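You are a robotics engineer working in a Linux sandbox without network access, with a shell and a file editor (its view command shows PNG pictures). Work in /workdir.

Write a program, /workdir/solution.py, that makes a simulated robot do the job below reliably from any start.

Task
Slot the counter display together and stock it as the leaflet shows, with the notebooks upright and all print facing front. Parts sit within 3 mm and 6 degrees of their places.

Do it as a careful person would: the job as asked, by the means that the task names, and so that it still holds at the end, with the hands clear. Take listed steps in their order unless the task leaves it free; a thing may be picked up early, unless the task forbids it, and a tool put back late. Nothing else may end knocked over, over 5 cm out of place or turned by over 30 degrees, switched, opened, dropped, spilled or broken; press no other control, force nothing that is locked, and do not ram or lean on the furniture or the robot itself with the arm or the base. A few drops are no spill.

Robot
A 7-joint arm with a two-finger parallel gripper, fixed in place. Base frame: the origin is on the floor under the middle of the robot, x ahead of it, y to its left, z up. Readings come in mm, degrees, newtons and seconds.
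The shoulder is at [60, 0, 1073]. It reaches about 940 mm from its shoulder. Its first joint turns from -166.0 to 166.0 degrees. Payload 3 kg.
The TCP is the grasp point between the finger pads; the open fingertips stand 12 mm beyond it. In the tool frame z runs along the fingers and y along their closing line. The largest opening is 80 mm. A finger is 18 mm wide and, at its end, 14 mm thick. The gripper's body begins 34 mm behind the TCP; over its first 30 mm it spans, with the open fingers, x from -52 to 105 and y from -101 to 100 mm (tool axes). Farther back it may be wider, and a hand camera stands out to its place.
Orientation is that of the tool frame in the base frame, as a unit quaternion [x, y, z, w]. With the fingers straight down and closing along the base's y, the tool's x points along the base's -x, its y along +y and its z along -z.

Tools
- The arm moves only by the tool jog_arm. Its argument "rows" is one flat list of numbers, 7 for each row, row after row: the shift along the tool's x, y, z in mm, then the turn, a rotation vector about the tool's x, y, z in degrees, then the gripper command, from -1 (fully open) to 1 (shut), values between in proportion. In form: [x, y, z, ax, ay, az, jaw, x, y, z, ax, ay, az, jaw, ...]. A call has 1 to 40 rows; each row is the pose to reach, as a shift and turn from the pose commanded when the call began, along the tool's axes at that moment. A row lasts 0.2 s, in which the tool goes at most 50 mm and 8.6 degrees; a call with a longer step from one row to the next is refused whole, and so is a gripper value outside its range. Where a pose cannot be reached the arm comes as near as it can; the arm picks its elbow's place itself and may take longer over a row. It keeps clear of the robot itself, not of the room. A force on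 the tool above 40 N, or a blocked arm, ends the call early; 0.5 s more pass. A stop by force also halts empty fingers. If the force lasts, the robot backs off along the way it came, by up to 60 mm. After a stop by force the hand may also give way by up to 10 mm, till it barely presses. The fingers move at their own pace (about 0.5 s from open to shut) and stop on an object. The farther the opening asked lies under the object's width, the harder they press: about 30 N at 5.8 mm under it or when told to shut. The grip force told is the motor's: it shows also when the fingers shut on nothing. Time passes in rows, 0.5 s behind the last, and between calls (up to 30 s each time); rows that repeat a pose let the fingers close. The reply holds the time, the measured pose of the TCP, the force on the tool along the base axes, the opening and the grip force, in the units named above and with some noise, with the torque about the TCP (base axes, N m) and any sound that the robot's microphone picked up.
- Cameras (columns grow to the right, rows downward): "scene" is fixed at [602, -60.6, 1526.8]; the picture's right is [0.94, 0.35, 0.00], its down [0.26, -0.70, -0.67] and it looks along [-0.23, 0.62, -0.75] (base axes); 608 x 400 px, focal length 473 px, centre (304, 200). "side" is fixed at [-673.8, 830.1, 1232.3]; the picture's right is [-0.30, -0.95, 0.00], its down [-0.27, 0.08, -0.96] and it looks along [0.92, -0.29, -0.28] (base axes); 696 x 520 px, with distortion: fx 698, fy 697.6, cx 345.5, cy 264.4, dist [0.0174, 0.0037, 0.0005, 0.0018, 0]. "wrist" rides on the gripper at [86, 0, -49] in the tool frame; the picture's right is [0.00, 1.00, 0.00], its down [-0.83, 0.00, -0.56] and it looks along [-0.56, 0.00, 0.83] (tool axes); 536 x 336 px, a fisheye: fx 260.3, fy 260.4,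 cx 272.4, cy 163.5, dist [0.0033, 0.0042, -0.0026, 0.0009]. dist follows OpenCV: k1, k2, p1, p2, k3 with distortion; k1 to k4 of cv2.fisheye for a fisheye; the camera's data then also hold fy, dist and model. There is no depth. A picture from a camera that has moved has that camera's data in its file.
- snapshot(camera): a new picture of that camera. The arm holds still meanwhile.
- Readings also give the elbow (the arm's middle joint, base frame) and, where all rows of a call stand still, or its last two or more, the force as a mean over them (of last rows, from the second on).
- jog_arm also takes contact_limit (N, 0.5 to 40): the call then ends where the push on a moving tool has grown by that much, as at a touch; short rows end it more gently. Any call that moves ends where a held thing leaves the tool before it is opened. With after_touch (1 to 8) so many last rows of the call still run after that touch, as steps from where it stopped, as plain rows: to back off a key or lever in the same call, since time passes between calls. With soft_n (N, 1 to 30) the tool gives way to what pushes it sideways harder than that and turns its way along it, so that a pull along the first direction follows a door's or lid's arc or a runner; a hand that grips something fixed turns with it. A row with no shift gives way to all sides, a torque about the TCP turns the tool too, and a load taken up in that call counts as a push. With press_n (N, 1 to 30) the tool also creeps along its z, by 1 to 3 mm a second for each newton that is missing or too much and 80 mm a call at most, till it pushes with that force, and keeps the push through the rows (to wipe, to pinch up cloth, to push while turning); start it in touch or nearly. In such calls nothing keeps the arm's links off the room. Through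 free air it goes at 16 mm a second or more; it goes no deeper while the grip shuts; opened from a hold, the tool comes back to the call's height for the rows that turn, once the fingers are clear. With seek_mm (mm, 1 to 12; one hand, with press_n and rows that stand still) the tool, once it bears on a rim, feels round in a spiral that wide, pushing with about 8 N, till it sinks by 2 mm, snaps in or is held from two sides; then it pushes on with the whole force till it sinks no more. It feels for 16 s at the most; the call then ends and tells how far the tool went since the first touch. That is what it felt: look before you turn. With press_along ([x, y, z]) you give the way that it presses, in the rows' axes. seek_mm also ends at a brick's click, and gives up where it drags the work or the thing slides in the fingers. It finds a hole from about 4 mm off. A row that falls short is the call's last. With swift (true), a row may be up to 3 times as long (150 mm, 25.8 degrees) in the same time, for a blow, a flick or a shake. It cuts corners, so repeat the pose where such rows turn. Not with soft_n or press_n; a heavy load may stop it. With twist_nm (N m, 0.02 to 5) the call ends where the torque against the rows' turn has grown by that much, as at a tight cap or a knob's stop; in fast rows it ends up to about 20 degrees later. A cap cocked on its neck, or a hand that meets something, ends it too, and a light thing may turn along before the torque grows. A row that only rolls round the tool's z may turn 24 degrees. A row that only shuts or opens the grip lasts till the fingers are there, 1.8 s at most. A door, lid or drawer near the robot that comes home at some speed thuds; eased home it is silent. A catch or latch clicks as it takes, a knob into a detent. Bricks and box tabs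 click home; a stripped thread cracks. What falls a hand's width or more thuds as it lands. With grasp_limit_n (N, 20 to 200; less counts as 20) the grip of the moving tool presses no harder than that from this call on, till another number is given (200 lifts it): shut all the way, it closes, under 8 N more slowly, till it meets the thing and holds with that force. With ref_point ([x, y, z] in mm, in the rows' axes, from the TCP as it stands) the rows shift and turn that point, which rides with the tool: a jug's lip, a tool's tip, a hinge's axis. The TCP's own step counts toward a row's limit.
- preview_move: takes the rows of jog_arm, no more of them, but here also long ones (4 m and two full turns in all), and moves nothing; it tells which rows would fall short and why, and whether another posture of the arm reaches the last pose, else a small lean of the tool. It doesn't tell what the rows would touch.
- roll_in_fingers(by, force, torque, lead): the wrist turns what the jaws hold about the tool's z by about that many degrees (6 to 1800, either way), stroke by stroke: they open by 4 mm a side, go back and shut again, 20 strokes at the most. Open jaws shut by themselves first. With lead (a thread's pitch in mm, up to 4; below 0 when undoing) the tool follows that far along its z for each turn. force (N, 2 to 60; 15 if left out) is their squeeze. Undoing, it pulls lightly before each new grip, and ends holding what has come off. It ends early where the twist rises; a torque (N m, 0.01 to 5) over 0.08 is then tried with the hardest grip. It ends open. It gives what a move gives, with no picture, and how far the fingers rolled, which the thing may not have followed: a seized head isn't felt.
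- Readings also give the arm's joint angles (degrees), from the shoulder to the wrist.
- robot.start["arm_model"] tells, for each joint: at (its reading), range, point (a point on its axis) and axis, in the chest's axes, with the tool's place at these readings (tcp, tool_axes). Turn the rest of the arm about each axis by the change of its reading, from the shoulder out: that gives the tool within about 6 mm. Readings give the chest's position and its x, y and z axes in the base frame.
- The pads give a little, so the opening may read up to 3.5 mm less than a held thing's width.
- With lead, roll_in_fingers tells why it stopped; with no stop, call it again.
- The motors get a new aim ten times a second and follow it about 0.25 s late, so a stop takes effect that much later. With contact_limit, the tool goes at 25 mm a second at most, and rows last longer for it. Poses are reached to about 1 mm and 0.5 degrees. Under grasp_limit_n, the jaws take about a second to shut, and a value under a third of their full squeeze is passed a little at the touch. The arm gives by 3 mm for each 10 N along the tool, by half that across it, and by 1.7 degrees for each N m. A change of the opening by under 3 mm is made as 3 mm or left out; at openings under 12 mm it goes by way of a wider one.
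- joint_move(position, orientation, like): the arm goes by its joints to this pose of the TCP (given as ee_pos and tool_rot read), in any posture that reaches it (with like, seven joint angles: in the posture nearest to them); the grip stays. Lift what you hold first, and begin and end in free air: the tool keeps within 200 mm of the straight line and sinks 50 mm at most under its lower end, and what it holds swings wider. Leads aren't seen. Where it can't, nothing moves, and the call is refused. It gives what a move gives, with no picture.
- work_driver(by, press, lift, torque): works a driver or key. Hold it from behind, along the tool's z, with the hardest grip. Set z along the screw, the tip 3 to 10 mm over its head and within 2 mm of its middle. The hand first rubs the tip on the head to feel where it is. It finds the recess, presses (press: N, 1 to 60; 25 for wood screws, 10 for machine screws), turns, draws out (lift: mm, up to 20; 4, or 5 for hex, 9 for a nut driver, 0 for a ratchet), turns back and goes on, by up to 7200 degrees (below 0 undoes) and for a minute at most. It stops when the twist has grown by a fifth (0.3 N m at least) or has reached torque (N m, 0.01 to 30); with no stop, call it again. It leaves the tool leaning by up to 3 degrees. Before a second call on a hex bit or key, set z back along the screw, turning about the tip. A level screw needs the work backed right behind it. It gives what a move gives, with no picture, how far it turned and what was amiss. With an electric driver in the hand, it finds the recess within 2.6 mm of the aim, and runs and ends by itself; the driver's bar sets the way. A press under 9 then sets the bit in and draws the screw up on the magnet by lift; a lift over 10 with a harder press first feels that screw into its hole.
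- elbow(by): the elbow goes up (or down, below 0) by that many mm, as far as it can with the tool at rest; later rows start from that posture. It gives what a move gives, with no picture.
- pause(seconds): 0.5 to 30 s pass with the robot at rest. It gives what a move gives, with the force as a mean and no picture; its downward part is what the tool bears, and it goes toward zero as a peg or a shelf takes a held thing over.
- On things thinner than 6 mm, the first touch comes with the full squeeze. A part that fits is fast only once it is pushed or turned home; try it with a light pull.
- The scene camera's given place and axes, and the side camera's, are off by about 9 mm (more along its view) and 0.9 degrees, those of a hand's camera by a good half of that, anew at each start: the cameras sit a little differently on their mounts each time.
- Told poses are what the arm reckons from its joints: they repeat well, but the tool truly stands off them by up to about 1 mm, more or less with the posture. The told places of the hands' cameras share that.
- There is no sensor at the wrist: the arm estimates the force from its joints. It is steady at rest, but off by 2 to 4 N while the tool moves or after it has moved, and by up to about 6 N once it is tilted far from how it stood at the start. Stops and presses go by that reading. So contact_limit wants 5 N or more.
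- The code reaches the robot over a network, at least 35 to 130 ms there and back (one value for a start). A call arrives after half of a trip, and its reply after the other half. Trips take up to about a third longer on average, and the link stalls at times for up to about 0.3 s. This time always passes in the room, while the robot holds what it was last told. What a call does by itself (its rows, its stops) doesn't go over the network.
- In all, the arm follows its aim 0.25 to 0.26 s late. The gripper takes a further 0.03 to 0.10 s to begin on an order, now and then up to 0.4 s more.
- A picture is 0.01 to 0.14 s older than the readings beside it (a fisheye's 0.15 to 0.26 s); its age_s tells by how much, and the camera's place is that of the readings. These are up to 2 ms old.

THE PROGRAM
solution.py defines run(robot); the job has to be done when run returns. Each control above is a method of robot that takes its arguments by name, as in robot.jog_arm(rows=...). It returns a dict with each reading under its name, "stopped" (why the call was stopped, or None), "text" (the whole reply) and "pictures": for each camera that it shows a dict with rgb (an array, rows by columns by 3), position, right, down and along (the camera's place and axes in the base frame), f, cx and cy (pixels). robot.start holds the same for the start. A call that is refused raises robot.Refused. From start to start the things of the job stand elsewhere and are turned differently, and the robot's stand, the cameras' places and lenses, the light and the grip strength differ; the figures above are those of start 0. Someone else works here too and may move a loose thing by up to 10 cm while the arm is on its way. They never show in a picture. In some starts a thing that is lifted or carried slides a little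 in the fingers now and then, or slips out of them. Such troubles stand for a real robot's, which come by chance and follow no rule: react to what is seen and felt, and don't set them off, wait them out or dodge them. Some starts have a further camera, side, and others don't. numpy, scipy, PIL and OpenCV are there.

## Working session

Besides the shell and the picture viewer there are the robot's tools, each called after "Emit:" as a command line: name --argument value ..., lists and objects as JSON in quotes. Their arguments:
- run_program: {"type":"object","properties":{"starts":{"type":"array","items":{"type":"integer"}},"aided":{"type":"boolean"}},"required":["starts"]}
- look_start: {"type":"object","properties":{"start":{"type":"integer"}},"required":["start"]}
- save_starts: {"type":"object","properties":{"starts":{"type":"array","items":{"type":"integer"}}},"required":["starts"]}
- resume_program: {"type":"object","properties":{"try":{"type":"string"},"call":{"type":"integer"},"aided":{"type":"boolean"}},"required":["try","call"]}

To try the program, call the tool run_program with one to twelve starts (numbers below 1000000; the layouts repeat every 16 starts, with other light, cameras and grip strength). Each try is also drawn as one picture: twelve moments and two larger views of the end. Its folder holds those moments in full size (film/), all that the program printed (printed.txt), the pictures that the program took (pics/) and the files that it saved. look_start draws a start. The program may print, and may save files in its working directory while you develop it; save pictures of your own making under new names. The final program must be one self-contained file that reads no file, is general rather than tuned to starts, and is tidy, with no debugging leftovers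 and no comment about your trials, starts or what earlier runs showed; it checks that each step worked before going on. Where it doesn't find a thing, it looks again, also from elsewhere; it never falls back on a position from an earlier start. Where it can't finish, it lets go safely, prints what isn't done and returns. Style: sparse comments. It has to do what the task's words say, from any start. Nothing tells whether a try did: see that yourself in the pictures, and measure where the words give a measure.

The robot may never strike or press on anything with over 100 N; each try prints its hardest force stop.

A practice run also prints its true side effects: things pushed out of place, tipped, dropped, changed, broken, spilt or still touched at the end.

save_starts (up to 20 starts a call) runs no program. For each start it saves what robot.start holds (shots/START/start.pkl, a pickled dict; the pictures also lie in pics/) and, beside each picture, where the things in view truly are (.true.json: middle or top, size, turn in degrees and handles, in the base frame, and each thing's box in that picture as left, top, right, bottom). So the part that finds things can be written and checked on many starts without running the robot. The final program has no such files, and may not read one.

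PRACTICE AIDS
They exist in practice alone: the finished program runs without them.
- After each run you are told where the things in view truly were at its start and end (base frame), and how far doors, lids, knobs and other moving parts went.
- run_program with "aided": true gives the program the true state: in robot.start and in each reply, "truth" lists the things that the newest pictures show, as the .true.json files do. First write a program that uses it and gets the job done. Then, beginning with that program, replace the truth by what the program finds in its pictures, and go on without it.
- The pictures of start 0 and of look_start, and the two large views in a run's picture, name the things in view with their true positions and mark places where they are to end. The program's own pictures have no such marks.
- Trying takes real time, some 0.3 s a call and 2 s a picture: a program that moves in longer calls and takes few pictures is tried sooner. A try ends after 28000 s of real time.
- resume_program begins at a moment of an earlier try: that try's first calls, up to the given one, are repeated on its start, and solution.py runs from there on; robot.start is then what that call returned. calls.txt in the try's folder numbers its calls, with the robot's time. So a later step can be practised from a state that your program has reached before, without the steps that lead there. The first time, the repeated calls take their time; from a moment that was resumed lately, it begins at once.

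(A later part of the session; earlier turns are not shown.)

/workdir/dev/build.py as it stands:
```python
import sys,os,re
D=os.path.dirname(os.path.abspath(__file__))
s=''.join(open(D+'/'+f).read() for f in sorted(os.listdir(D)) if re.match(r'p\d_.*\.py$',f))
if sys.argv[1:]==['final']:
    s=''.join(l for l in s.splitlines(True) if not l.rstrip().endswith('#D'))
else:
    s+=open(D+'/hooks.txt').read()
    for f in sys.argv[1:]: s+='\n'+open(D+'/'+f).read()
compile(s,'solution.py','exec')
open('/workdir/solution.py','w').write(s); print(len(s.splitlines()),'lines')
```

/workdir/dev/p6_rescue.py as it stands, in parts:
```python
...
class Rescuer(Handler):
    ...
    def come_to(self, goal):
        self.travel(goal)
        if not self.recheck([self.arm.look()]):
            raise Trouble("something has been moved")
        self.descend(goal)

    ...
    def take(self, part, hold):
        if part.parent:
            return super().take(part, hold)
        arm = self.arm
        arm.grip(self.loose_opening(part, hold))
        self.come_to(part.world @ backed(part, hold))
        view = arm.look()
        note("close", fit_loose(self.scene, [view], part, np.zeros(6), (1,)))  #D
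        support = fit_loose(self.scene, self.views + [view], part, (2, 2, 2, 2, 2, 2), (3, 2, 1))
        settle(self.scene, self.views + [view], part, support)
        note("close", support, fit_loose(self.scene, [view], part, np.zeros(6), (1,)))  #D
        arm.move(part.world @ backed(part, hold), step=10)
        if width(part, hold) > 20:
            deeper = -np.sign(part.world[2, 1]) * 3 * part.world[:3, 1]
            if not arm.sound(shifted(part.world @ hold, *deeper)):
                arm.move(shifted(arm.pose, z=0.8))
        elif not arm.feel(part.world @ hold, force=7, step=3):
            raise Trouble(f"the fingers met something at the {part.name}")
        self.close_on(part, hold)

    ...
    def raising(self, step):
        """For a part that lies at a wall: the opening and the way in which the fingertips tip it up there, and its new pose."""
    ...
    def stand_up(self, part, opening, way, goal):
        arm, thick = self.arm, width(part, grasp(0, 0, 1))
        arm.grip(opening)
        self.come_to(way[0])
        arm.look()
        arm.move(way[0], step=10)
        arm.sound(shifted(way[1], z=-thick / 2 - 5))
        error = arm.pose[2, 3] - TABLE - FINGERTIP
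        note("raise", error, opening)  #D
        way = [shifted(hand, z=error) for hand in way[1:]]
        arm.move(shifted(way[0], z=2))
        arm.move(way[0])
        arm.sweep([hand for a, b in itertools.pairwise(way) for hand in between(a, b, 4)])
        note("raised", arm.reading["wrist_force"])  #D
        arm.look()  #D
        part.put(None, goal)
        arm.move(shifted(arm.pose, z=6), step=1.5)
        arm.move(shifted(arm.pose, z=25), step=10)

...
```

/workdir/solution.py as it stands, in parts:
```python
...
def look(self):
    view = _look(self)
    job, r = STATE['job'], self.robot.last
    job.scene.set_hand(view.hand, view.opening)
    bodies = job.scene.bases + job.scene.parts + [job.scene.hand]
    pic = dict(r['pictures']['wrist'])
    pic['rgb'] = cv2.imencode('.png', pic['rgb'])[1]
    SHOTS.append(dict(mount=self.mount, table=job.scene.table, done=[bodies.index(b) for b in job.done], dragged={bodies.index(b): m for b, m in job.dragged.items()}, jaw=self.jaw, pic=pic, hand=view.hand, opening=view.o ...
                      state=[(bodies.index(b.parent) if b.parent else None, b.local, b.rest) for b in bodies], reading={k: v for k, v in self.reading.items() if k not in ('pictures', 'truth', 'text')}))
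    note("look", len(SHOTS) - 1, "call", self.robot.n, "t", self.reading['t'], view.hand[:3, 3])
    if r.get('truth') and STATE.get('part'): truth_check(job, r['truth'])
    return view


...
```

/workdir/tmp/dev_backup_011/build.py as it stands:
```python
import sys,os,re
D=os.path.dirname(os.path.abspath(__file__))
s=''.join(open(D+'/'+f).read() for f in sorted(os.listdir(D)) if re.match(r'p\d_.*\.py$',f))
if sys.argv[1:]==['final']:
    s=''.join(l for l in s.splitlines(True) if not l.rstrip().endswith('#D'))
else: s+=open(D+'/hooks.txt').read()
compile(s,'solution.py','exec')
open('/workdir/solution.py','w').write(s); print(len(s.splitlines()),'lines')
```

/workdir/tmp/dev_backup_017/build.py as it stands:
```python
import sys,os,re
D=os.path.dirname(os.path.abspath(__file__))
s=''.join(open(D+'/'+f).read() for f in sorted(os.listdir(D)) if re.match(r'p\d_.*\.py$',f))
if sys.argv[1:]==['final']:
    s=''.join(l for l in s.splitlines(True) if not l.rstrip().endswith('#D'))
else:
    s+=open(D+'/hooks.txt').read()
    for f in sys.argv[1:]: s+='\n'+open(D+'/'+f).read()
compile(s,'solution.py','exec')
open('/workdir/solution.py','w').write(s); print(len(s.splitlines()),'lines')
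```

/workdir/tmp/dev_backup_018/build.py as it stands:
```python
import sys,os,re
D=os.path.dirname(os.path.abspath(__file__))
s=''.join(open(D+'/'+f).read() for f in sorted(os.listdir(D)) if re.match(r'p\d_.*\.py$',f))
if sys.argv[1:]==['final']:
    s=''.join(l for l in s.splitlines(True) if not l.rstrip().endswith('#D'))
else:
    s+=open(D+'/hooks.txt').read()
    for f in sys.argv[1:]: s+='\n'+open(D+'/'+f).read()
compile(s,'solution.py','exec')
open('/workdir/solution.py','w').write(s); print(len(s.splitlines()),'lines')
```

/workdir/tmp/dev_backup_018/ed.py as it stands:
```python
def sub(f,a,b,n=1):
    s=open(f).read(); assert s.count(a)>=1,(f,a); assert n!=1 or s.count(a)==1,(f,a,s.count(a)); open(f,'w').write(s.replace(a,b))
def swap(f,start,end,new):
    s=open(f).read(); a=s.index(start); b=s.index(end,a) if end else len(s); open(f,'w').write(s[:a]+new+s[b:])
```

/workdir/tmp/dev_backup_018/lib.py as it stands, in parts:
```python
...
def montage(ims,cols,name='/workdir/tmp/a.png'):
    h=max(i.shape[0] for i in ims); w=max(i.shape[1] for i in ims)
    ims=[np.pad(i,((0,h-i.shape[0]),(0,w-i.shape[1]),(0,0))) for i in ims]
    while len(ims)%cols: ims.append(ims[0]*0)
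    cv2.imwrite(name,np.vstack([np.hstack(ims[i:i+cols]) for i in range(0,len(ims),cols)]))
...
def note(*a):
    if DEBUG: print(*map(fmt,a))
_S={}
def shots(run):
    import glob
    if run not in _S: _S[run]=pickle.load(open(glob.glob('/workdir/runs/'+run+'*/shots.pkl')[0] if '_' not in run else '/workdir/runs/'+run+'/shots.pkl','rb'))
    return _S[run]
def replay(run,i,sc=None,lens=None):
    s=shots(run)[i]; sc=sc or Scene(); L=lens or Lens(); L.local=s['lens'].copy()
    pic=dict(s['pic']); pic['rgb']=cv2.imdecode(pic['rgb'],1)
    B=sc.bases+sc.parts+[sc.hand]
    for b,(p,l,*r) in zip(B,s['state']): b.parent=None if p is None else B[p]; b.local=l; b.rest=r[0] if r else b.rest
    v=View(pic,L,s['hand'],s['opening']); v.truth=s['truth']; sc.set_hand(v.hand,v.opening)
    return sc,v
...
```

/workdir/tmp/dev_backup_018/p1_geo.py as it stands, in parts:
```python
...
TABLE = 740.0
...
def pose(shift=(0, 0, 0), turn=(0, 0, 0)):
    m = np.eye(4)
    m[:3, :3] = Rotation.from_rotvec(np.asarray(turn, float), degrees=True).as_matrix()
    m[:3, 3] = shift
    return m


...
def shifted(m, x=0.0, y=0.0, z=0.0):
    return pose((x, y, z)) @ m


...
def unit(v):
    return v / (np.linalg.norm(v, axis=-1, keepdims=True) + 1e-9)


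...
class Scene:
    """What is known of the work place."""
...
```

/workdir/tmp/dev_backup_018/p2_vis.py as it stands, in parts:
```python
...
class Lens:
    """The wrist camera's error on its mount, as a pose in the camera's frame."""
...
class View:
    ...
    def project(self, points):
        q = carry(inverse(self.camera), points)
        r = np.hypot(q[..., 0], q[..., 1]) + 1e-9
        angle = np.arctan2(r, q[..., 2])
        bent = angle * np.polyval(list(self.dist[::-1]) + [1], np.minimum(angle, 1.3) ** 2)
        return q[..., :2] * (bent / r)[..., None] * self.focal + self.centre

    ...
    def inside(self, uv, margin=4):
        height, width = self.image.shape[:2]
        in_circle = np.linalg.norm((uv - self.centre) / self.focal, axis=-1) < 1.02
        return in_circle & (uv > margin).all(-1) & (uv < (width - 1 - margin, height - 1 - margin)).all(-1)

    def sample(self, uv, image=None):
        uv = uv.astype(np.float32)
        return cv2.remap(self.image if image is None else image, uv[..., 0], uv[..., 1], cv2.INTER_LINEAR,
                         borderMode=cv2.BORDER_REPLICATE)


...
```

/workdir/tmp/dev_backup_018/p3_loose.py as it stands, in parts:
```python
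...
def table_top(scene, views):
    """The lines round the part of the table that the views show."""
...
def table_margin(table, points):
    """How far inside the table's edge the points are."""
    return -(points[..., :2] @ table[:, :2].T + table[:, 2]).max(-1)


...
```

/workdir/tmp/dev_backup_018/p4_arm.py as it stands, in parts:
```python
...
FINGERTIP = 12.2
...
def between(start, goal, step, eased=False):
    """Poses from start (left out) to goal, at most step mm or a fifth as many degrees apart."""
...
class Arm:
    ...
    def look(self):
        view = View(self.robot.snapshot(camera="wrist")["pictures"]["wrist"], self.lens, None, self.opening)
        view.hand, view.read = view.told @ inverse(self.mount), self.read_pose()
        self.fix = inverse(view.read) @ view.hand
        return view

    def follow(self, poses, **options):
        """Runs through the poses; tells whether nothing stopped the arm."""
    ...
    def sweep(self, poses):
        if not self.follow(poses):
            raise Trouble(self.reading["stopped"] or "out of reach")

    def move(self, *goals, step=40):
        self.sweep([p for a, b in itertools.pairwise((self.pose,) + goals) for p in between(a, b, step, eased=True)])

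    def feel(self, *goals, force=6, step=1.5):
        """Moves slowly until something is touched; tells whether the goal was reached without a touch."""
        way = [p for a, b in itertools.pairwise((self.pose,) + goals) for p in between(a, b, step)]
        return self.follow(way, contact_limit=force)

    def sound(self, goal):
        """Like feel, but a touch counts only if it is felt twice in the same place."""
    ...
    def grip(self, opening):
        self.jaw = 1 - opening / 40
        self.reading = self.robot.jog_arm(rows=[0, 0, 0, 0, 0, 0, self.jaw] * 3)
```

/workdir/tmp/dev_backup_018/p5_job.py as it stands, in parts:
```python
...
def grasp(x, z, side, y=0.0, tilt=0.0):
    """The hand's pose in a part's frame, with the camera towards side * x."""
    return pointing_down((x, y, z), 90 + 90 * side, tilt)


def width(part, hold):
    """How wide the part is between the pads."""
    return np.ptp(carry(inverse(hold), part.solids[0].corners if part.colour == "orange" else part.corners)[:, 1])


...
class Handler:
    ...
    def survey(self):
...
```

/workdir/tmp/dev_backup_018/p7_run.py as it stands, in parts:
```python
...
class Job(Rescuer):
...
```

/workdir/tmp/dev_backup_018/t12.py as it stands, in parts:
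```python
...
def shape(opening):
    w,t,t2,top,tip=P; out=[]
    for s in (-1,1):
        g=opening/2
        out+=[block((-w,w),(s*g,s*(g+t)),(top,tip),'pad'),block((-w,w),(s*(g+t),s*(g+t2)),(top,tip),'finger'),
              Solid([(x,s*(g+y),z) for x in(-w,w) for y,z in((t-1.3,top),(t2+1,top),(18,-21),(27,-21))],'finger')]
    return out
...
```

```bash
cd /workdir/runs; for d in 019_start5 019_start9 019_start15; do echo == $d; grep -E "^end|^raise|^plan|^stop|^taken|^down|^close|^trouble" $d/notes.txt | sed 's/the force on the tool changed.*got//' | cut -c1-200; grep -A1 "^raised" $d/notes.txt | grep look; grep -A2 "^raised" $d/notes.txt | grep TRUTH | cut -c1-150; done
```

```text
== 019_start5
taken [-0.36 0.09 0.01 -0.06 -0.05 0.30] 29.60 [74.10 35.90 9.40 113.00 -10.60 32.00 99.30]
end found [0.00 -1.00 -0.00] [[261.00 481.00 742.00] 90 -137.00]
stop stopped in row 17:  [261.40 481.90 756.50] [-0.60 0.00 2.30]
stop stopped in row 4:  [261.50 481.90 756.50] [-0.70 0.80 0.20]
end drag [15 0 0] 0 6 True [9.80 -10.00 -0.00] part [9.00 -9.00 0.00] 0.00 [-2.70 0.50 6.40]
end drag [0 15 0] 0 6 True [-9.60 -10.90 0.10] part [-9.00 -11.00 0.00] 1.00 [0.90 0.60 6.60]
end drag [-15 -15 0] 0 3 True [-0.00 20.70 -0.20] part [0.00 20.00 0.00] 0.00 [0.80 -0.80 0.10]
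end drag [0 0 0] 15 6 True [-0.29 0.83 0.20] part [0.00 1.00 0.00] -15.00 [0.90 0.10 6.80]
end drag [0 0 0] -15 10 True [-0.01 0.37 -0.00] part [0.00 0.00 0.00] 15.00 [1.10 -1.30 9.60]
plan regrasp 48 [-0.00 -1.00 -0.00] [0.00 -1.00 -0.00]
close 0.71
close 0.88 0.82
stop stopped in row 13:  [269.30 489.40 752.30] [-0.40 -0.40 3.10]
stop stopped in row 3:  [269.20 489.50 752.30] [0.00 -1.00 2.80]
taken [-0.45 -0.83 -0.56 -0.13 -0.04 -0.01] 28.60 [27.30 40.70 34.80 124.60 -49.20 29.30 -123.40]
stop stopped in row 30:  [357.80 301.50 753.20] [-1.70 -0.80 3.90]
stop stopped in row 3:  [357.00 301.20 753.30] [-0.50 -0.40 1.50]
down [-0.19 -0.14 -0.03 -0.02 0.22 0.12]
plan raise
stop stopped in row 20: the force on the tool passed its limit at 50 N (the readings are from after the stop); the commanded pose is now the measured one [321.20 277.10 752.30] [-0.50 0.70 2.30]
stop stopped in row 4:  [321.30 276.70 752.40] [0.50 0.10 1.30]
raise 0.40 40.00
raised [-0.60 -1.50 0.50]
plan raise
stop stopped in row 20:  [341.70 298.80 752.40] [-0.10 -1.90 2.00]
stop stopped in row 3:  [341.60 298.70 752.50] [0.10 -0.30 1.10]
raise 0.55 40.00
raised [-0.70 -0.50 1.00]
plan raise
stop stopped in row 20: the force on the tool passed its limit at 40 N (the readings are from after the stop); the commanded pose is now the measured one [342.50 300.10 752.30] [-0.70 -0.40 1.80]
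stop stopped in row 3:  [342.50 300.20 752.30] [0.50 0.10 2.20]
raise 0.16 40.00
raised [-0.30 -1.00 0.30]
trouble the low cross board does not stand up
end 204 calls 42 pictures 419.10 s; real 344.83 cpu 51.67
look 27 call 145 t 287.80 [381.40 349.03 797.15]
look 34 call 174 t 354.40 [384.51 349.65 798.19]
look 41 call 202 t 415.20 [385.68 352.07 798.32]
TRUTH 27 low cross board off [-0.30 0.00 -31.90] tilt 90
TRUTH 41 plinth off [-3.40 0.10 0.00] tilt 0; low cross board off [0.70 0.00 -3.90] tilt 90
== 019_start9
taken [-0.22 0.42 -0.02 -0.03 0.21 -0.05] 28.20 [89.40 30.50 -4.90 117.30 5.40 32.50 -44.10]
end found [0.00 -1.00 0.00] [[503.00 459.00 742.00] 90 -66.00]
stop stopped in row 16:  [503.20 459.60 756.40] [-0.40 0.60 -0.10]
stop stopped in row 4:  [503.10 458.20 756.30] [1.50 0.60 -0.50]
end drag [15 0 0] 0 6 True [13.50 6.60 -0.10] part [12.00 5.00 0.00] -1.00 [-1.70 -0.60 5.00]
end drag [0 15 0] 0 6 True [5.90 -13.20 -0.10] part [6.00 -13.00 0.00] 0.00 [-0.30 1.30 5.70]
end drag [-15 -15 0] 0 3 True [-19.50 6.90 0.10] part [-19.00 7.00 0.00] 0.00 [1.10 0.10 3.20]
end drag [0 0 0] 15 6 True [0.03 0.94 -0.20] part [-3.00 -1.00 0.00] -2.00 [0.90 0.50 6.40]
end drag [0 0 0] -15 10 True [-0.03 0.06 -0.00] part [2.00 0.00 0.00] 1.00 [-0.20 0.80 8.80]
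plan raise
stop stopped in row 20:  [551.10 480.30 752.20] [-0.30 -0.40 1.80]
stop stopped in row 4:  [551.20 480.10 752.20] [0.90 0.00 1.80]
raise 0.07 40.00
raised [2.00 0.10 0.20]
plan regrasp 74 [0.00 -1.00 0.00] [-0.00 -1.00 0.00]
close 0.62
close 0.89 0.86
stop stopped in row 12:  [496.20 415.00 752.30] [2.10 0.60 1.50]
stop stopped in row 3:  [496.20 415.20 752.30] [1.80 1.00 1.00]
taken [-0.09 -0.31 0.35 0.08 -0.09 -0.01] 28.10 [68.00 43.30 -23.40 111.60 31.40 31.50 81.10]
stop stopped in row 29:  [304.40 237.80 753.30] [1.90 0.60 0.20]
stop stopped in row 3:  [304.50 237.90 753.20] [1.00 0.90 1.20]
down [-0.61 0.17 0.46 0.14 0.07 -0.03]
plan raise
stop stopped in row 20:  [359.60 206.60 752.30] [0.10 0.50 5.00]
stop stopped in row 3:  [359.70 206.40 752.30] [0.90 1.30 0.30]
raise 0.31 40.00
raised [0.90 1.20 0.00]
plan raise
stop stopped in row 19:  [342.70 232.60 752.40] [0.90 0.80 1.20]
stop stopped in row 3:  [342.70 232.70 752.40] [1.00 1.10 1.00]
raise 0.40 40.00
raised [1.60 0.60 0.10]
trouble the medium cross board does not stand up
end 197 calls 42 pictures 423.40 s; real 351.64 cpu 53.13
look 20 call 100 t 207.10 [451.10 417.49 823.54]
look 34 call 165 t 356.50 [293.07 312.15 822.81]
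look 41 call 195 t 419.60 [292.87 314.48 823.28]
TRUTH 20 medium cross board off [8.20 0.00 -25.60] tilt 90
TRUTH 34 medium cross board off [0.20 0.00 -30.30] tilt 90
== 019_start15
taken [0.64 -0.15 0.10 0.07 -0.10 0.10] 25.60 [20.50 13.70 9.60 142.30 -5.80 25.30 -88.30]
end found [0.00 -1.00 -0.00] [[610.00 148.00 742.00] 90 -90.00]
stop stopped in row 17:  [610.30 148.00 756.10] [0.50 0.10 1.40]
stop stopped in row 4:  [610.60 148.10 756.00] [0.80 0.40 0.40]
end drag [15 0 0] 0 6 True [0.50 -14.10 -0.10] part [0.00 -14.00 0.00] 0.00 [0.40 2.10 5.10]
end drag [0 15 0] 0 6 True [-14.50 -0.70 0.30] part [-14.00 -1.00 0.00] 0.00 [2.60 0.60 6.20]
end drag [-15 -15 0] 0 3 True [13.80 15.00 0.00] part [15.00 15.00 0.00] 0.00 [1.50 1.60 2.90]
end drag [0 0 0] 15 6 True [0.76 0.42 -0.10] part [0.00 0.00 0.00] -14.00 [-0.80 0.00 7.80]
end drag [0 0 0] -15 10 True [0.24 0.28 0.00] part [0.00 1.00 0.00] 14.00 [1.00 1.60 9.50]
plan regrasp 68 [0.00 -1.00 -0.00] [0.00 -1.00 -0.00]
close 0.34
close 0.86 0.88
taken [-0.26 0.42 0.08 -0.13 0.08 0.00] 25.50 [17.20 35.10 -1.40 122.90 2.30 22.20 -166.40]
trouble the side board has slipped out of the fingers
end 95 calls 20 pictures 188.00 s; real 201.83 cpu 28.39
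```

```bash
cd /workdir/dev; cat > mkres.py <<'EOF'
# mkres.py RUN SHOT : writes resume.txt, which restores the program's state at that picture; prints the call to resume at
from lib import *
import base64
s=dict(shots(sys.argv[1])[int(sys.argv[2])]); [s.pop(k) for k in ('pic','truth')]
def plain(o):
    if isinstance(o,np.ndarray): return ('A',o.tolist())
    if isinstance(o,dict): return {k:plain(v) for k,v in o.items()}
    if isinstance(o,(list,tuple)): return [plain(v) for v in o]
    return float(o) if isinstance(o,np.floating) else o
s.pop('reading')
open('resume.txt','w').write('''
def x_unplain(o):
    if isinstance(o, tuple): return np.array(o[1])
    if isinstance(o, dict): return {k: x_unplain(v) for k, v in o.items()}
    return [x_unplain(v) for v in o] if isinstance(o, list) else o
X_STATE = x_unplain(%r)


def x_arm_init(self, robot):
    self.robot, self.reading = robot, robot.start
    self.lens, self.fix, self.jaw = Lens(), np.eye(4), X_STATE['jaw']
    self.held = self.last_held = None
    self.mount, self.lens.local = X_STATE['mount'], X_STATE['lens']


def x_restore(self):
    sc = self.scene
    B = sc.bases + sc.parts + [sc.hand]
    for b, (p, l, r) in zip(B, X_STATE['state']):
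        b.parent, b.local, b.rest = None if p is None else B[p], l, r
        if b.parent is sc.hand: self.arm.held = b
    sc.table, self.done = X_STATE['table'], [B[k] for k in X_STATE['done']]
    self.dragged = {B[k]: m for k, m in X_STATE['dragged'].items()}
    self.steps = [s for s in self.steps if s.part not in self.done]
    self.views = [self.arm.look()]
    self.arm.last_held = X_STATE.get('last_held')


Arm.__init__, Job.survey = x_arm_init, x_restore
'''%plain(s))
print('resume at call',s['call']-1)
EOF
sed -i 's/SHOTS.append(dict(mount=self.mount,/SHOTS.append(dict(last_held=self.last_held, mount=self.mount,/' hooks.txt
grep -A6 -m1 "plan raise" /workdir/runs/019_start5/notes.txt | cut -c1-120
python - <<'EOF'
from ed import *
sub('p6_rescue.py',"""        arm, thick = self.arm, width(part, grasp(0, 0, 1))
        arm.grip(opening)
        self.come_to(way[0])
        arm.look()
        arm.move(way[0], step=10)
        arm.sound(shifted(way[1], z=-thick / 2 - 5))
        error = arm.pose[2, 3] - TABLE - FINGERTIP
        note("raise", error, opening)  #D
        way = [shifted(hand, z=error) for hand in way[1:]]
        arm.move(shifted(way[0], z=2))
        arm.move(way[0])
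        arm.sweep([hand for a, b in itertools.pairwise(way) for hand in between(a, b, 4)])
""","""        arm = self.arm
        arm.grip(opening)
        self.come_to(way[0])
        arm.look()
        arm.move(way[0], step=10)
        arm.feel(way[1])
        arm.sweep([hand for a, b in itertools.pairwise(way[1:]) for hand in between(a, b, 4)])
""")
EOF
cat > x6.txt <<'EOF'
def x_T(self):
    T = self.robot.snapshot(camera="wrist")["truth"]
    T = T['things'] if isinstance(T, dict) else T
    return {t['name']: t for t in T}


def x_run(self):
    self.survey()
    arm, sc = self.arm, self.scene
    part = sc.boards[0]
    step = {s.part: s for s in self.steps}[part]
    note("=====", part.name, arm.reading["t"])
    opening, way, goal = self.raising(step)
    d = unit(way[2][:3, 3] - way[1][:3, 3]); d[2] = 0
    arm.move(way[0], step=10)
    arm.feel(shifted(way[1], z=-0.7))

    def report(tag):
        T = x_T(self)
        b, p = T[part.name], T.get('display plinth')
        note("end", tag, "hand", (arm.pose[:3, 3] - way[2][:3, 3]) @ d, arm.pose[2, 3] - TABLE - FINGERTIP, "board", (b['centre'] - way[2][:3, 3]) @ d, b['centre'][2], b['tilt'],
             "plinth", p and (p['centre'] - way[2][:3, 3]) @ d, arm.reading['wrist_force'])
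    report("low")
    arm.move(shifted(way[2], z=-0.7), step=2)
    report("in")
    for inward, up in ((2, 2), (2, 2), (2, 3), (2, 4), (2, 5), (3, 6), (4, 6)):
        arm.move(shifted(arm.pose, *(inward * d + (0, 0, up))), step=1.5)
        report((inward, up))
    arm.look()


Job.run = x_run
EOF
python mkres.py 019_start5 26; python build.py resume.txt x6.txt
```

```text
plan raise
travel 335.00 2 2
look 25 call 135 t 264.80 [321.70 274.79 1074.52]
TRUTH 25 green notebook off [2.60 -0.30 -0.50] tilt 0; blue notebook off [2.10 -5.50 -0.70] tilt 0
way 2 32.49
look 26 call 137 t 268.80 [321.49 274.08 777.30]
stop stopped in row 20: the force on the tool passed its limit at 50 N (the readings are from after the stop); the comma
resume at call 136
2107 lines
```

Emit:
resume_program --try "019_start5" --call 136 --aided true

```text
start 5: the program ran to its end; ended at 294 s after 21 calls; force stops 0; side effects: none; picture: runs/020_start5/film.png
truly, at the start (base frame, mm): display plinth middle [433.0, 454.0, 766.0], turned -129.0 degrees; side board middle [475.0, 165.0, 807.0], turned -45.0 degrees; side board middle [557.0, 84.0, 807.0], turned -45.0 degrees; low cross board middle [155.0, 600.0, 772.0], turned -9.0 degrees; medium cross board middle [164.0, 655.0, 785.0], turned -9.0 degrees; tall cross board middle [173.0, 714.0, 798.0], turned -9.0 degrees; divider middle [555.0, 163.0, 800.0], turned -45.0 degrees; display notebook middle [683.0, 212.0, 811.0], turned -45.0 degrees; display notebook middle [557.0, 246.0, 811.0], turned -45.0 degrees; display notebook middle [637.0, 166.0, 811.0], turned -45.0 degrees; display notebook middle [602.0, 292.0, 811.0], turned -45.0 degrees; header sign middle [183.0, 775.0, 870.0], turned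 -9.0 degrees; board holder middle [169.0, 689.0, 760.0], turned -9.0 degrees
truly, at the end (base frame, mm): display plinth middle [438.0, 460.0, 766.0], turned -129.0 degrees; side board middle [475.0, 165.0, 807.0], turned -45.0 degrees; side board middle [557.0, 84.0, 807.0], turned -45.0 degrees; low cross board middle [372.0, 337.0, 742.0], turned 141.0 degrees; medium cross board middle [164.0, 655.0, 785.0], turned -9.0 degrees; tall cross board middle [173.0, 714.0, 798.0], turned -9.0 degrees; divider middle [555.0, 163.0, 800.0], turned -45.0 degrees; display notebook middle [683.0, 212.0, 811.0], turned -45.0 degrees; display notebook middle [557.0, 246.0, 811.0], turned -45.0 degrees; display notebook middle [637.0, 166.0, 811.0], turned -45.0 degrees; display notebook middle [602.0, 292.0, 811.0], turned -45.0 degrees; header sign middle [183.0, 775.0, 870.0], turned -9.0 degrees; book holder middle [579.0, 188.0, 752.0], turned -45.0 degrees; board holder middle [169.0, 689.0, 760.0], turned -9.0 degrees
low cross board end low hand -41.96 1.19 board 1.04 742.00 90 plinth 166.39 [-0.80 -0.60 0.80]
low cross board end in hand -1.73 0.69 board 31.51 742.00 90 plinth 167.80 [-1.60 -2.40 0.90]
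low cross board end [2 2] hand 1.67 3.29 board 35.10 743.00 88 plinth 170.61 [-3.00 -1.90 0.40]
low cross board end [2 2] hand 4.12 5.89 board 37.28 742.00 90 plinth 174.20 [-1.20 -1.00 0.00]
low cross board end [2 3] hand 5.58 7.89 board 37.28 742.00 90 plinth 174.20 [-0.40 0.90 0.30]
low cross board end [2 4] hand 7.93 12.39 board 37.28 742.00 90 plinth 174.20 [-0.10 -1.20 -0.40]
low cross board end [2 5] hand 10.24 17.39 board 37.28 742.00 90 plinth 174.20 [-0.20 -0.70 1.00]
low cross board end [3 6] hand 13.08 23.09 board 37.28 742.00 90 plinth 174.20 [-0.70 -0.20 0.80]
low cross board end [4 6] hand 17.13 29.19 board 37.28 742.00 90 plinth 174.20 [-0.20 -0.60 1.00]
low cross board end 21 calls 2 pictures 293.50 s; real 26.98 cpu 1.43
```

```bash
cd /workdir/dev; cat > x6.txt <<'EOF'
def x_T(self):
    T = self.robot.snapshot(camera="wrist")["truth"]
    T = T['things'] if isinstance(T, dict) else T
    return {t['name']: t for t in T}


def x_run(self):
    self.survey()
    arm, sc = self.arm, self.scene
    part = sc.boards[0]
    step = {s.part: s for s in self.steps}[part]
    note("=====", part.name, arm.reading["t"])
    opening, way, goal = self.raising(step)
    d = way[2][:3, 3] - way[1][:3, 3]; d[2] = 0; d = unit(d)
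    o = way[2][:3, 3] * (1, 1, 0)
    tall, thick = 48, 4

    def report(tag):
        T = x_T(self)
        b, p = T[part.name], T.get('display plinth')
        note("end", tag, "hand", (arm.pose[:3, 3] - o) @ d, arm.pose[2, 3] - TABLE - FINGERTIP, "board", (b['centre'] - o) @ d, b['centre'][2], b['tilt'],
             "plinth", p and (p['centre'] - o) @ d, arm.reading['wrist_force'])
        return (b['centre'] - o) @ d, (p['centre'] - o) @ d, b['tilt']

    def at(u, z):
        return shifted(way[2], *(u * d + (0, 0, TABLE + FINGERTIP + z - way[2][2, 3])))
    b, p, tilt = report("start")
    for s0, s1, speed in ((0.8, 0.35, 2), (0.5, 0.25, 4), (1.0, 0.5, 4), (0.3, 0.3, 1.2)):
        arm.move(shifted(arm.pose, z=30), at(b - 24 - 9 - 10, 30), step=15)
        arm.move(at(b - 43, 1.5), step=5)
        u0 = p - 166.39 - 3.2      # the hand's place when the board meets the wall
        a = np.radians(np.arange(0, 94, 3))
        s = tall * a.clip(0, 0.8)
        give = 1.5 + s1 * s + (s0 - s1) * s.clip(0, 6)
        reach = tall - np.interp(a, (0.6, 1.05), (0, 2.5))
        pts = [at(u0 + tall - (r * np.cos(q) + thick / 2 * np.sin(q)) + g, r * np.sin(q) + 1.5 * np.cos(q)) for r, q, g in zip(reach, a, give)]
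        P = np.array([m[:3, 3] for m in [arm.pose] + pts])
        L = np.r_[0, np.cumsum(np.linalg.norm(np.diff(P, axis=0), axis=1))]
        first = L[1] - 8
        if first > 0: arm.move(at(u0 + 1.5 - 8, 1.5), step=4)
        ls = np.arange(max(first, 0) + speed, L[-1] + speed, speed)
        arm.follow([shifted(way[2], *([np.interp(l, L, P[:, k]) for k in range(3)] - way[2][:3, 3])) for l in ls])
        p0 = p
        b, p, tilt = report((s0, s1, speed, give[-1], len(ls)))
        note("end moved", p - p0)
        arm.move(shifted(arm.pose, z=6), step=1.5)
        b, p, tilt = report("lifted")
        if tilt < 45:
            arm.move(shifted(arm.pose, *(25 * d)), step=8)
            arm.move(shifted(arm.pose, z=-12), step=8)
            arm.move(shifted(arm.pose, *(-45 * d)), step=8)
            b, p, tilt = report("toppled")
    arm.look()


Job.run = x_run
EOF
python build.py resume.txt x6.txt
```

```text
2131 lines
```

Emit:
resume_program --try "019_start5" --call 136 --aided true

```text
start 5: the program ran to its end; ended at 342 s after 33 calls; force stops 0; side effects: none; picture: runs/021_start5/film.png
truly, at the start (base frame, mm): display plinth middle [433.0, 454.0, 766.0], turned -129.0 degrees; side board middle [475.0, 165.0, 807.0], turned -45.0 degrees; side board middle [557.0, 84.0, 807.0], turned -45.0 degrees; low cross board middle [155.0, 600.0, 772.0], turned -9.0 degrees; medium cross board middle [164.0, 655.0, 785.0], turned -9.0 degrees; tall cross board middle [173.0, 714.0, 798.0], turned -9.0 degrees; divider middle [555.0, 163.0, 800.0], turned -45.0 degrees; display notebook middle [683.0, 212.0, 811.0], turned -45.0 degrees; display notebook middle [557.0, 246.0, 811.0], turned -45.0 degrees; display notebook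 middle [637.0, 166.0, 811.0], turned -45.0 degrees; display notebook middle [602.0, 292.0, 811.0], turned -45.0 degrees; header sign middle [183.0, 775.0, 870.0], turned -9.0 degrees; board holder middle [169.0, 689.0, 760.0], turned -9.0 degrees
truly, at the end (base frame, mm): display plinth middle [441.0, 465.0, 766.0], turned -129.0 degrees; side board middle [475.0, 165.0, 807.0], turned -45.0 degrees; side board middle [557.0, 84.0, 807.0], turned -45.0 degrees; low cross board middle [376.0, 342.0, 742.0], turned 141.0 degrees; medium cross board middle [164.0, 655.0, 785.0], turned -9.0 degrees; tall cross board middle [173.0, 714.0, 798.0], turned -9.0 degrees; divider middle [555.0, 163.0, 800.0], turned -45.0 degrees; display notebook middle [683.0, 212.0, 811.0], turned -45.0 degrees; display notebook middle [557.0, 246.0, 811.0], turned -45.0 degrees; display notebook middle [637.0, 166.0, 811.0], turned -45.0 degrees; display notebook middle [602.0, 292.0, 811.0], turned -45.0 degrees; header sign middle [183.0, 775.0, 870.0], turned -9.0 degrees; book holder middle [579.0, 188.0, 752.0], turned -45.0 degrees; board holder middle [169.0, 689.0, 760.0], turned -9.0 degrees; leaflet middle [598.0, 735.0, 873.0], turned -47.0 degrees
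low cross board end start hand -43.45 24.89 board 1.04 742.00 90 plinth 166.39 [-0.60 0.10 0.40]
low cross board end [0.80 0.35 2 17.64 46] hand 63.30 45.59 board 33.69 742.00 90 plinth 169.98 [-0.10 -1.40 0.10]
low cross board end lifted hand 62.87 51.29 board 33.69 742.00 90 plinth 169.98 [1.00 -0.70 -0.10]
low cross board end [0.50 0.25 4 12.60 22] hand 61.29 44.79 board 36.64 742.00 90 plinth 172.79 [0.40 -0.90 0.00]
low cross board end lifted hand 61.75 50.89 board 36.64 742.00 90 plinth 172.79 [0.30 -0.20 -0.20]
low cross board end [1.00 0.50 4 23.70 24] hand 75.52 45.59 board 42.27 742.00 90 plinth 178.56 [0.00 -1.30 0.40]
low cross board end lifted hand 75.52 50.79 board 42.27 742.00 90 plinth 178.56 [-0.60 -0.70 0.70]
low cross board end [0.30 0.30 1.20 13.02 74] hand 69.72 44.69 board 43.68 742.00 90 plinth 179.97 [-0.40 -1.80 1.40]
low cross board end lifted hand 69.87 51.09 board 43.68 742.00 90 plinth 179.97 [0.20 0.10 0.40]
low cross board end 33 calls 2 pictures 342.20 s; real 46.13 cpu 1.53
```

```bash
cd /workdir/dev; cat t26.py; cat t8.py | head -30; cat all8.sh
```

```text
# table outline and free spots
from lib import *
import lib; lib.DEBUG=False
ims=[]
for run in sys.argv[1:]:
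    sc,v=replay(run,9); L=v.lens
    t=time.time(); sc.table=table_top(sc,[replay(run,j,Scene(),L)[1] for j in range(3)]); print(time.time()-t, [b.colour for b in sc.parts])
    xs=np.arange(-300,1100,4.); g=np.stack(np.meshgrid(xs,xs[::-1]),-1)
    m=table_margin(sc.table,g); im=np.zeros(m.shape+(3,),np.uint8); im[m>0]=(120,70,50)
    for b in sc.known():
        if b is sc.hand: continue
        for p in carry(b.world,b.skin): im[np.clip(int((1096-p[1])/4),0,349),np.clip(int((p[0]+300)/4),0,349)]=(60,160,220) if p[2]>TABLE+30 else (60,100,140)
    for r in (400,500,600,700): cv2.circle(im,(90,274),r//4,(0,255,0),1)
    ims.append(im[:330])
montage(ims,4)
# offline feasibility of the plan on the sixteen layouts (no leaflet)
from lib import *
import json,lib
class R: pass
def plan(J):
    sc=J.scene; out=[]; mr=J.make_room
    def drag(h,g): out.append('DRAG:%s%d'%(h.name[:4],np.linalg.norm((g-h.local)[:3,3]))); J.dragged.setdefault(h,h.local); h.local=g
    def transfer(st):
        h,=mr(J.choose,st); k=[i for i,g in enumerate(st.grasps) if g is h][0]; gap=J.choose(st)[0]
        if k or gap<2 : out.append('%s#%d(%d)'%(st.part.name[:4],k,gap))
        st.part.put(st.base,st.seat)
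    def draw_out(st):
        h,g=mr(J.choose_pull,st); out.append('pull%d'%g[0,3]); st.part.put(st.part.parent,g)
    J.drag,J.transfer,J.draw_out=drag,transfer,draw_out; J.is_seated=lambda s:True; J.retry=lambda f,*a:f(*a)
    for st in J.steps:
        try: J.install(st)
        except Trouble as e: out.append('!!'+str(e)); st.part.put(st.base,st.seat); J.done.append(st.part)
    J.put_holders_back()
    return ' '.join(out)
def job(s):
    r=R(); r.start=pickle.load(open(f'/workdir/shots/{s}/start.pkl','rb'))
    J=Job(r); sc=J.scene
    for c in r.start['pictures']: set_truth(sc,json.load(open(f'/workdir/shots/{s}/pics/000_{c}.true.json'))['things'])
    sc.header.local=sc.header.local@pose(turn=(1,0,0))
    return J
lib.DEBUG=False
if __name__=='__main__':
  for s in map(int,sys.argv[1:]):
    t=time.time(); print(s,plan(job(s)),'%.0fs'%(time.time()-t),flush=True)
export OMP_NUM_THREADS=1 OPENBLAS_NUM_THREADS=1
(timeout 560 python t8.py 0 1 2 3 4 5 6 7 > /tmp/a.txt 2>&1 &  timeout 560 python t8.py 8 9 10 11 12 13 14 15 > /tmp/b.txt 2>&1; wait); cat /tmp/a.txt /tmp/b.txt
```

```bash
cd /workdir/dev; cat > t31.py <<'EOF'
# top-down rectified survey pictures with the table outline, for all layouts seen
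from lib import *
import lib,glob; lib.DEBUG=False
runs={}
for d in sorted(os.listdir('/workdir/runs')):
    if d[:3] in ('014','015','016','018') and os.path.exists('/workdir/runs/%s/shots.pkl'%d): runs[int(d.split('start')[1])%16]=d
print(runs)
ims=[]
for k,run in sorted(runs.items()):
    sc,v=replay(run,8); L=v.lens; keep=L.local
    sv=[replay(run,j,Scene(),L)[1] for j in range(3)]; L.local=keep
    xs=np.arange(-400,1200,4.); g=np.stack(np.meshgrid(xs,xs[::-1]),-1); g3=np.dstack([g,np.full(g.shape[:2],TABLE)])
    im=np.zeros(g3.shape); best=np.full(g.shape[:2],1e9)
    for w in sv:
        uv=w.project(g3); d=np.where(w.inside(uv),np.linalg.norm(uv-w.centre,axis=2),1e9); m=d<best; best[m]=d[m]; im[m]=w.sample(uv)[m]
    im=np.ascontiguousarray(im[...,::-1].astype(np.uint8))
    T=table_top(sc,sv); m=table_margin(T,g); im[np.abs(m)<2]=(0,0,255)
    for r in (400,700): cv2.circle(im,(115,299),r//4,(0,255,0),1)
    cv2.putText(im,str(k),(5,20),0,.7,(0,255,255),2); ims.append(im[:370])
    import lib; lib._S.clear()
montage(ims,5)
EOF
python t31.py
```

```text
{10: '018_start10', 13: '015_start1005', 0: '015_start16', 2: '015_start18', 8: '015_start24', 12: '015_start28', 14: '018_start14', 3: '018_start3', 6: '018_start6', 9: '018_start9', 7: '015_start23', 11: '015_start27', 1: '018_start1', 15: '018_start15', 4: '016_start4', 5: '018_start5'}
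```

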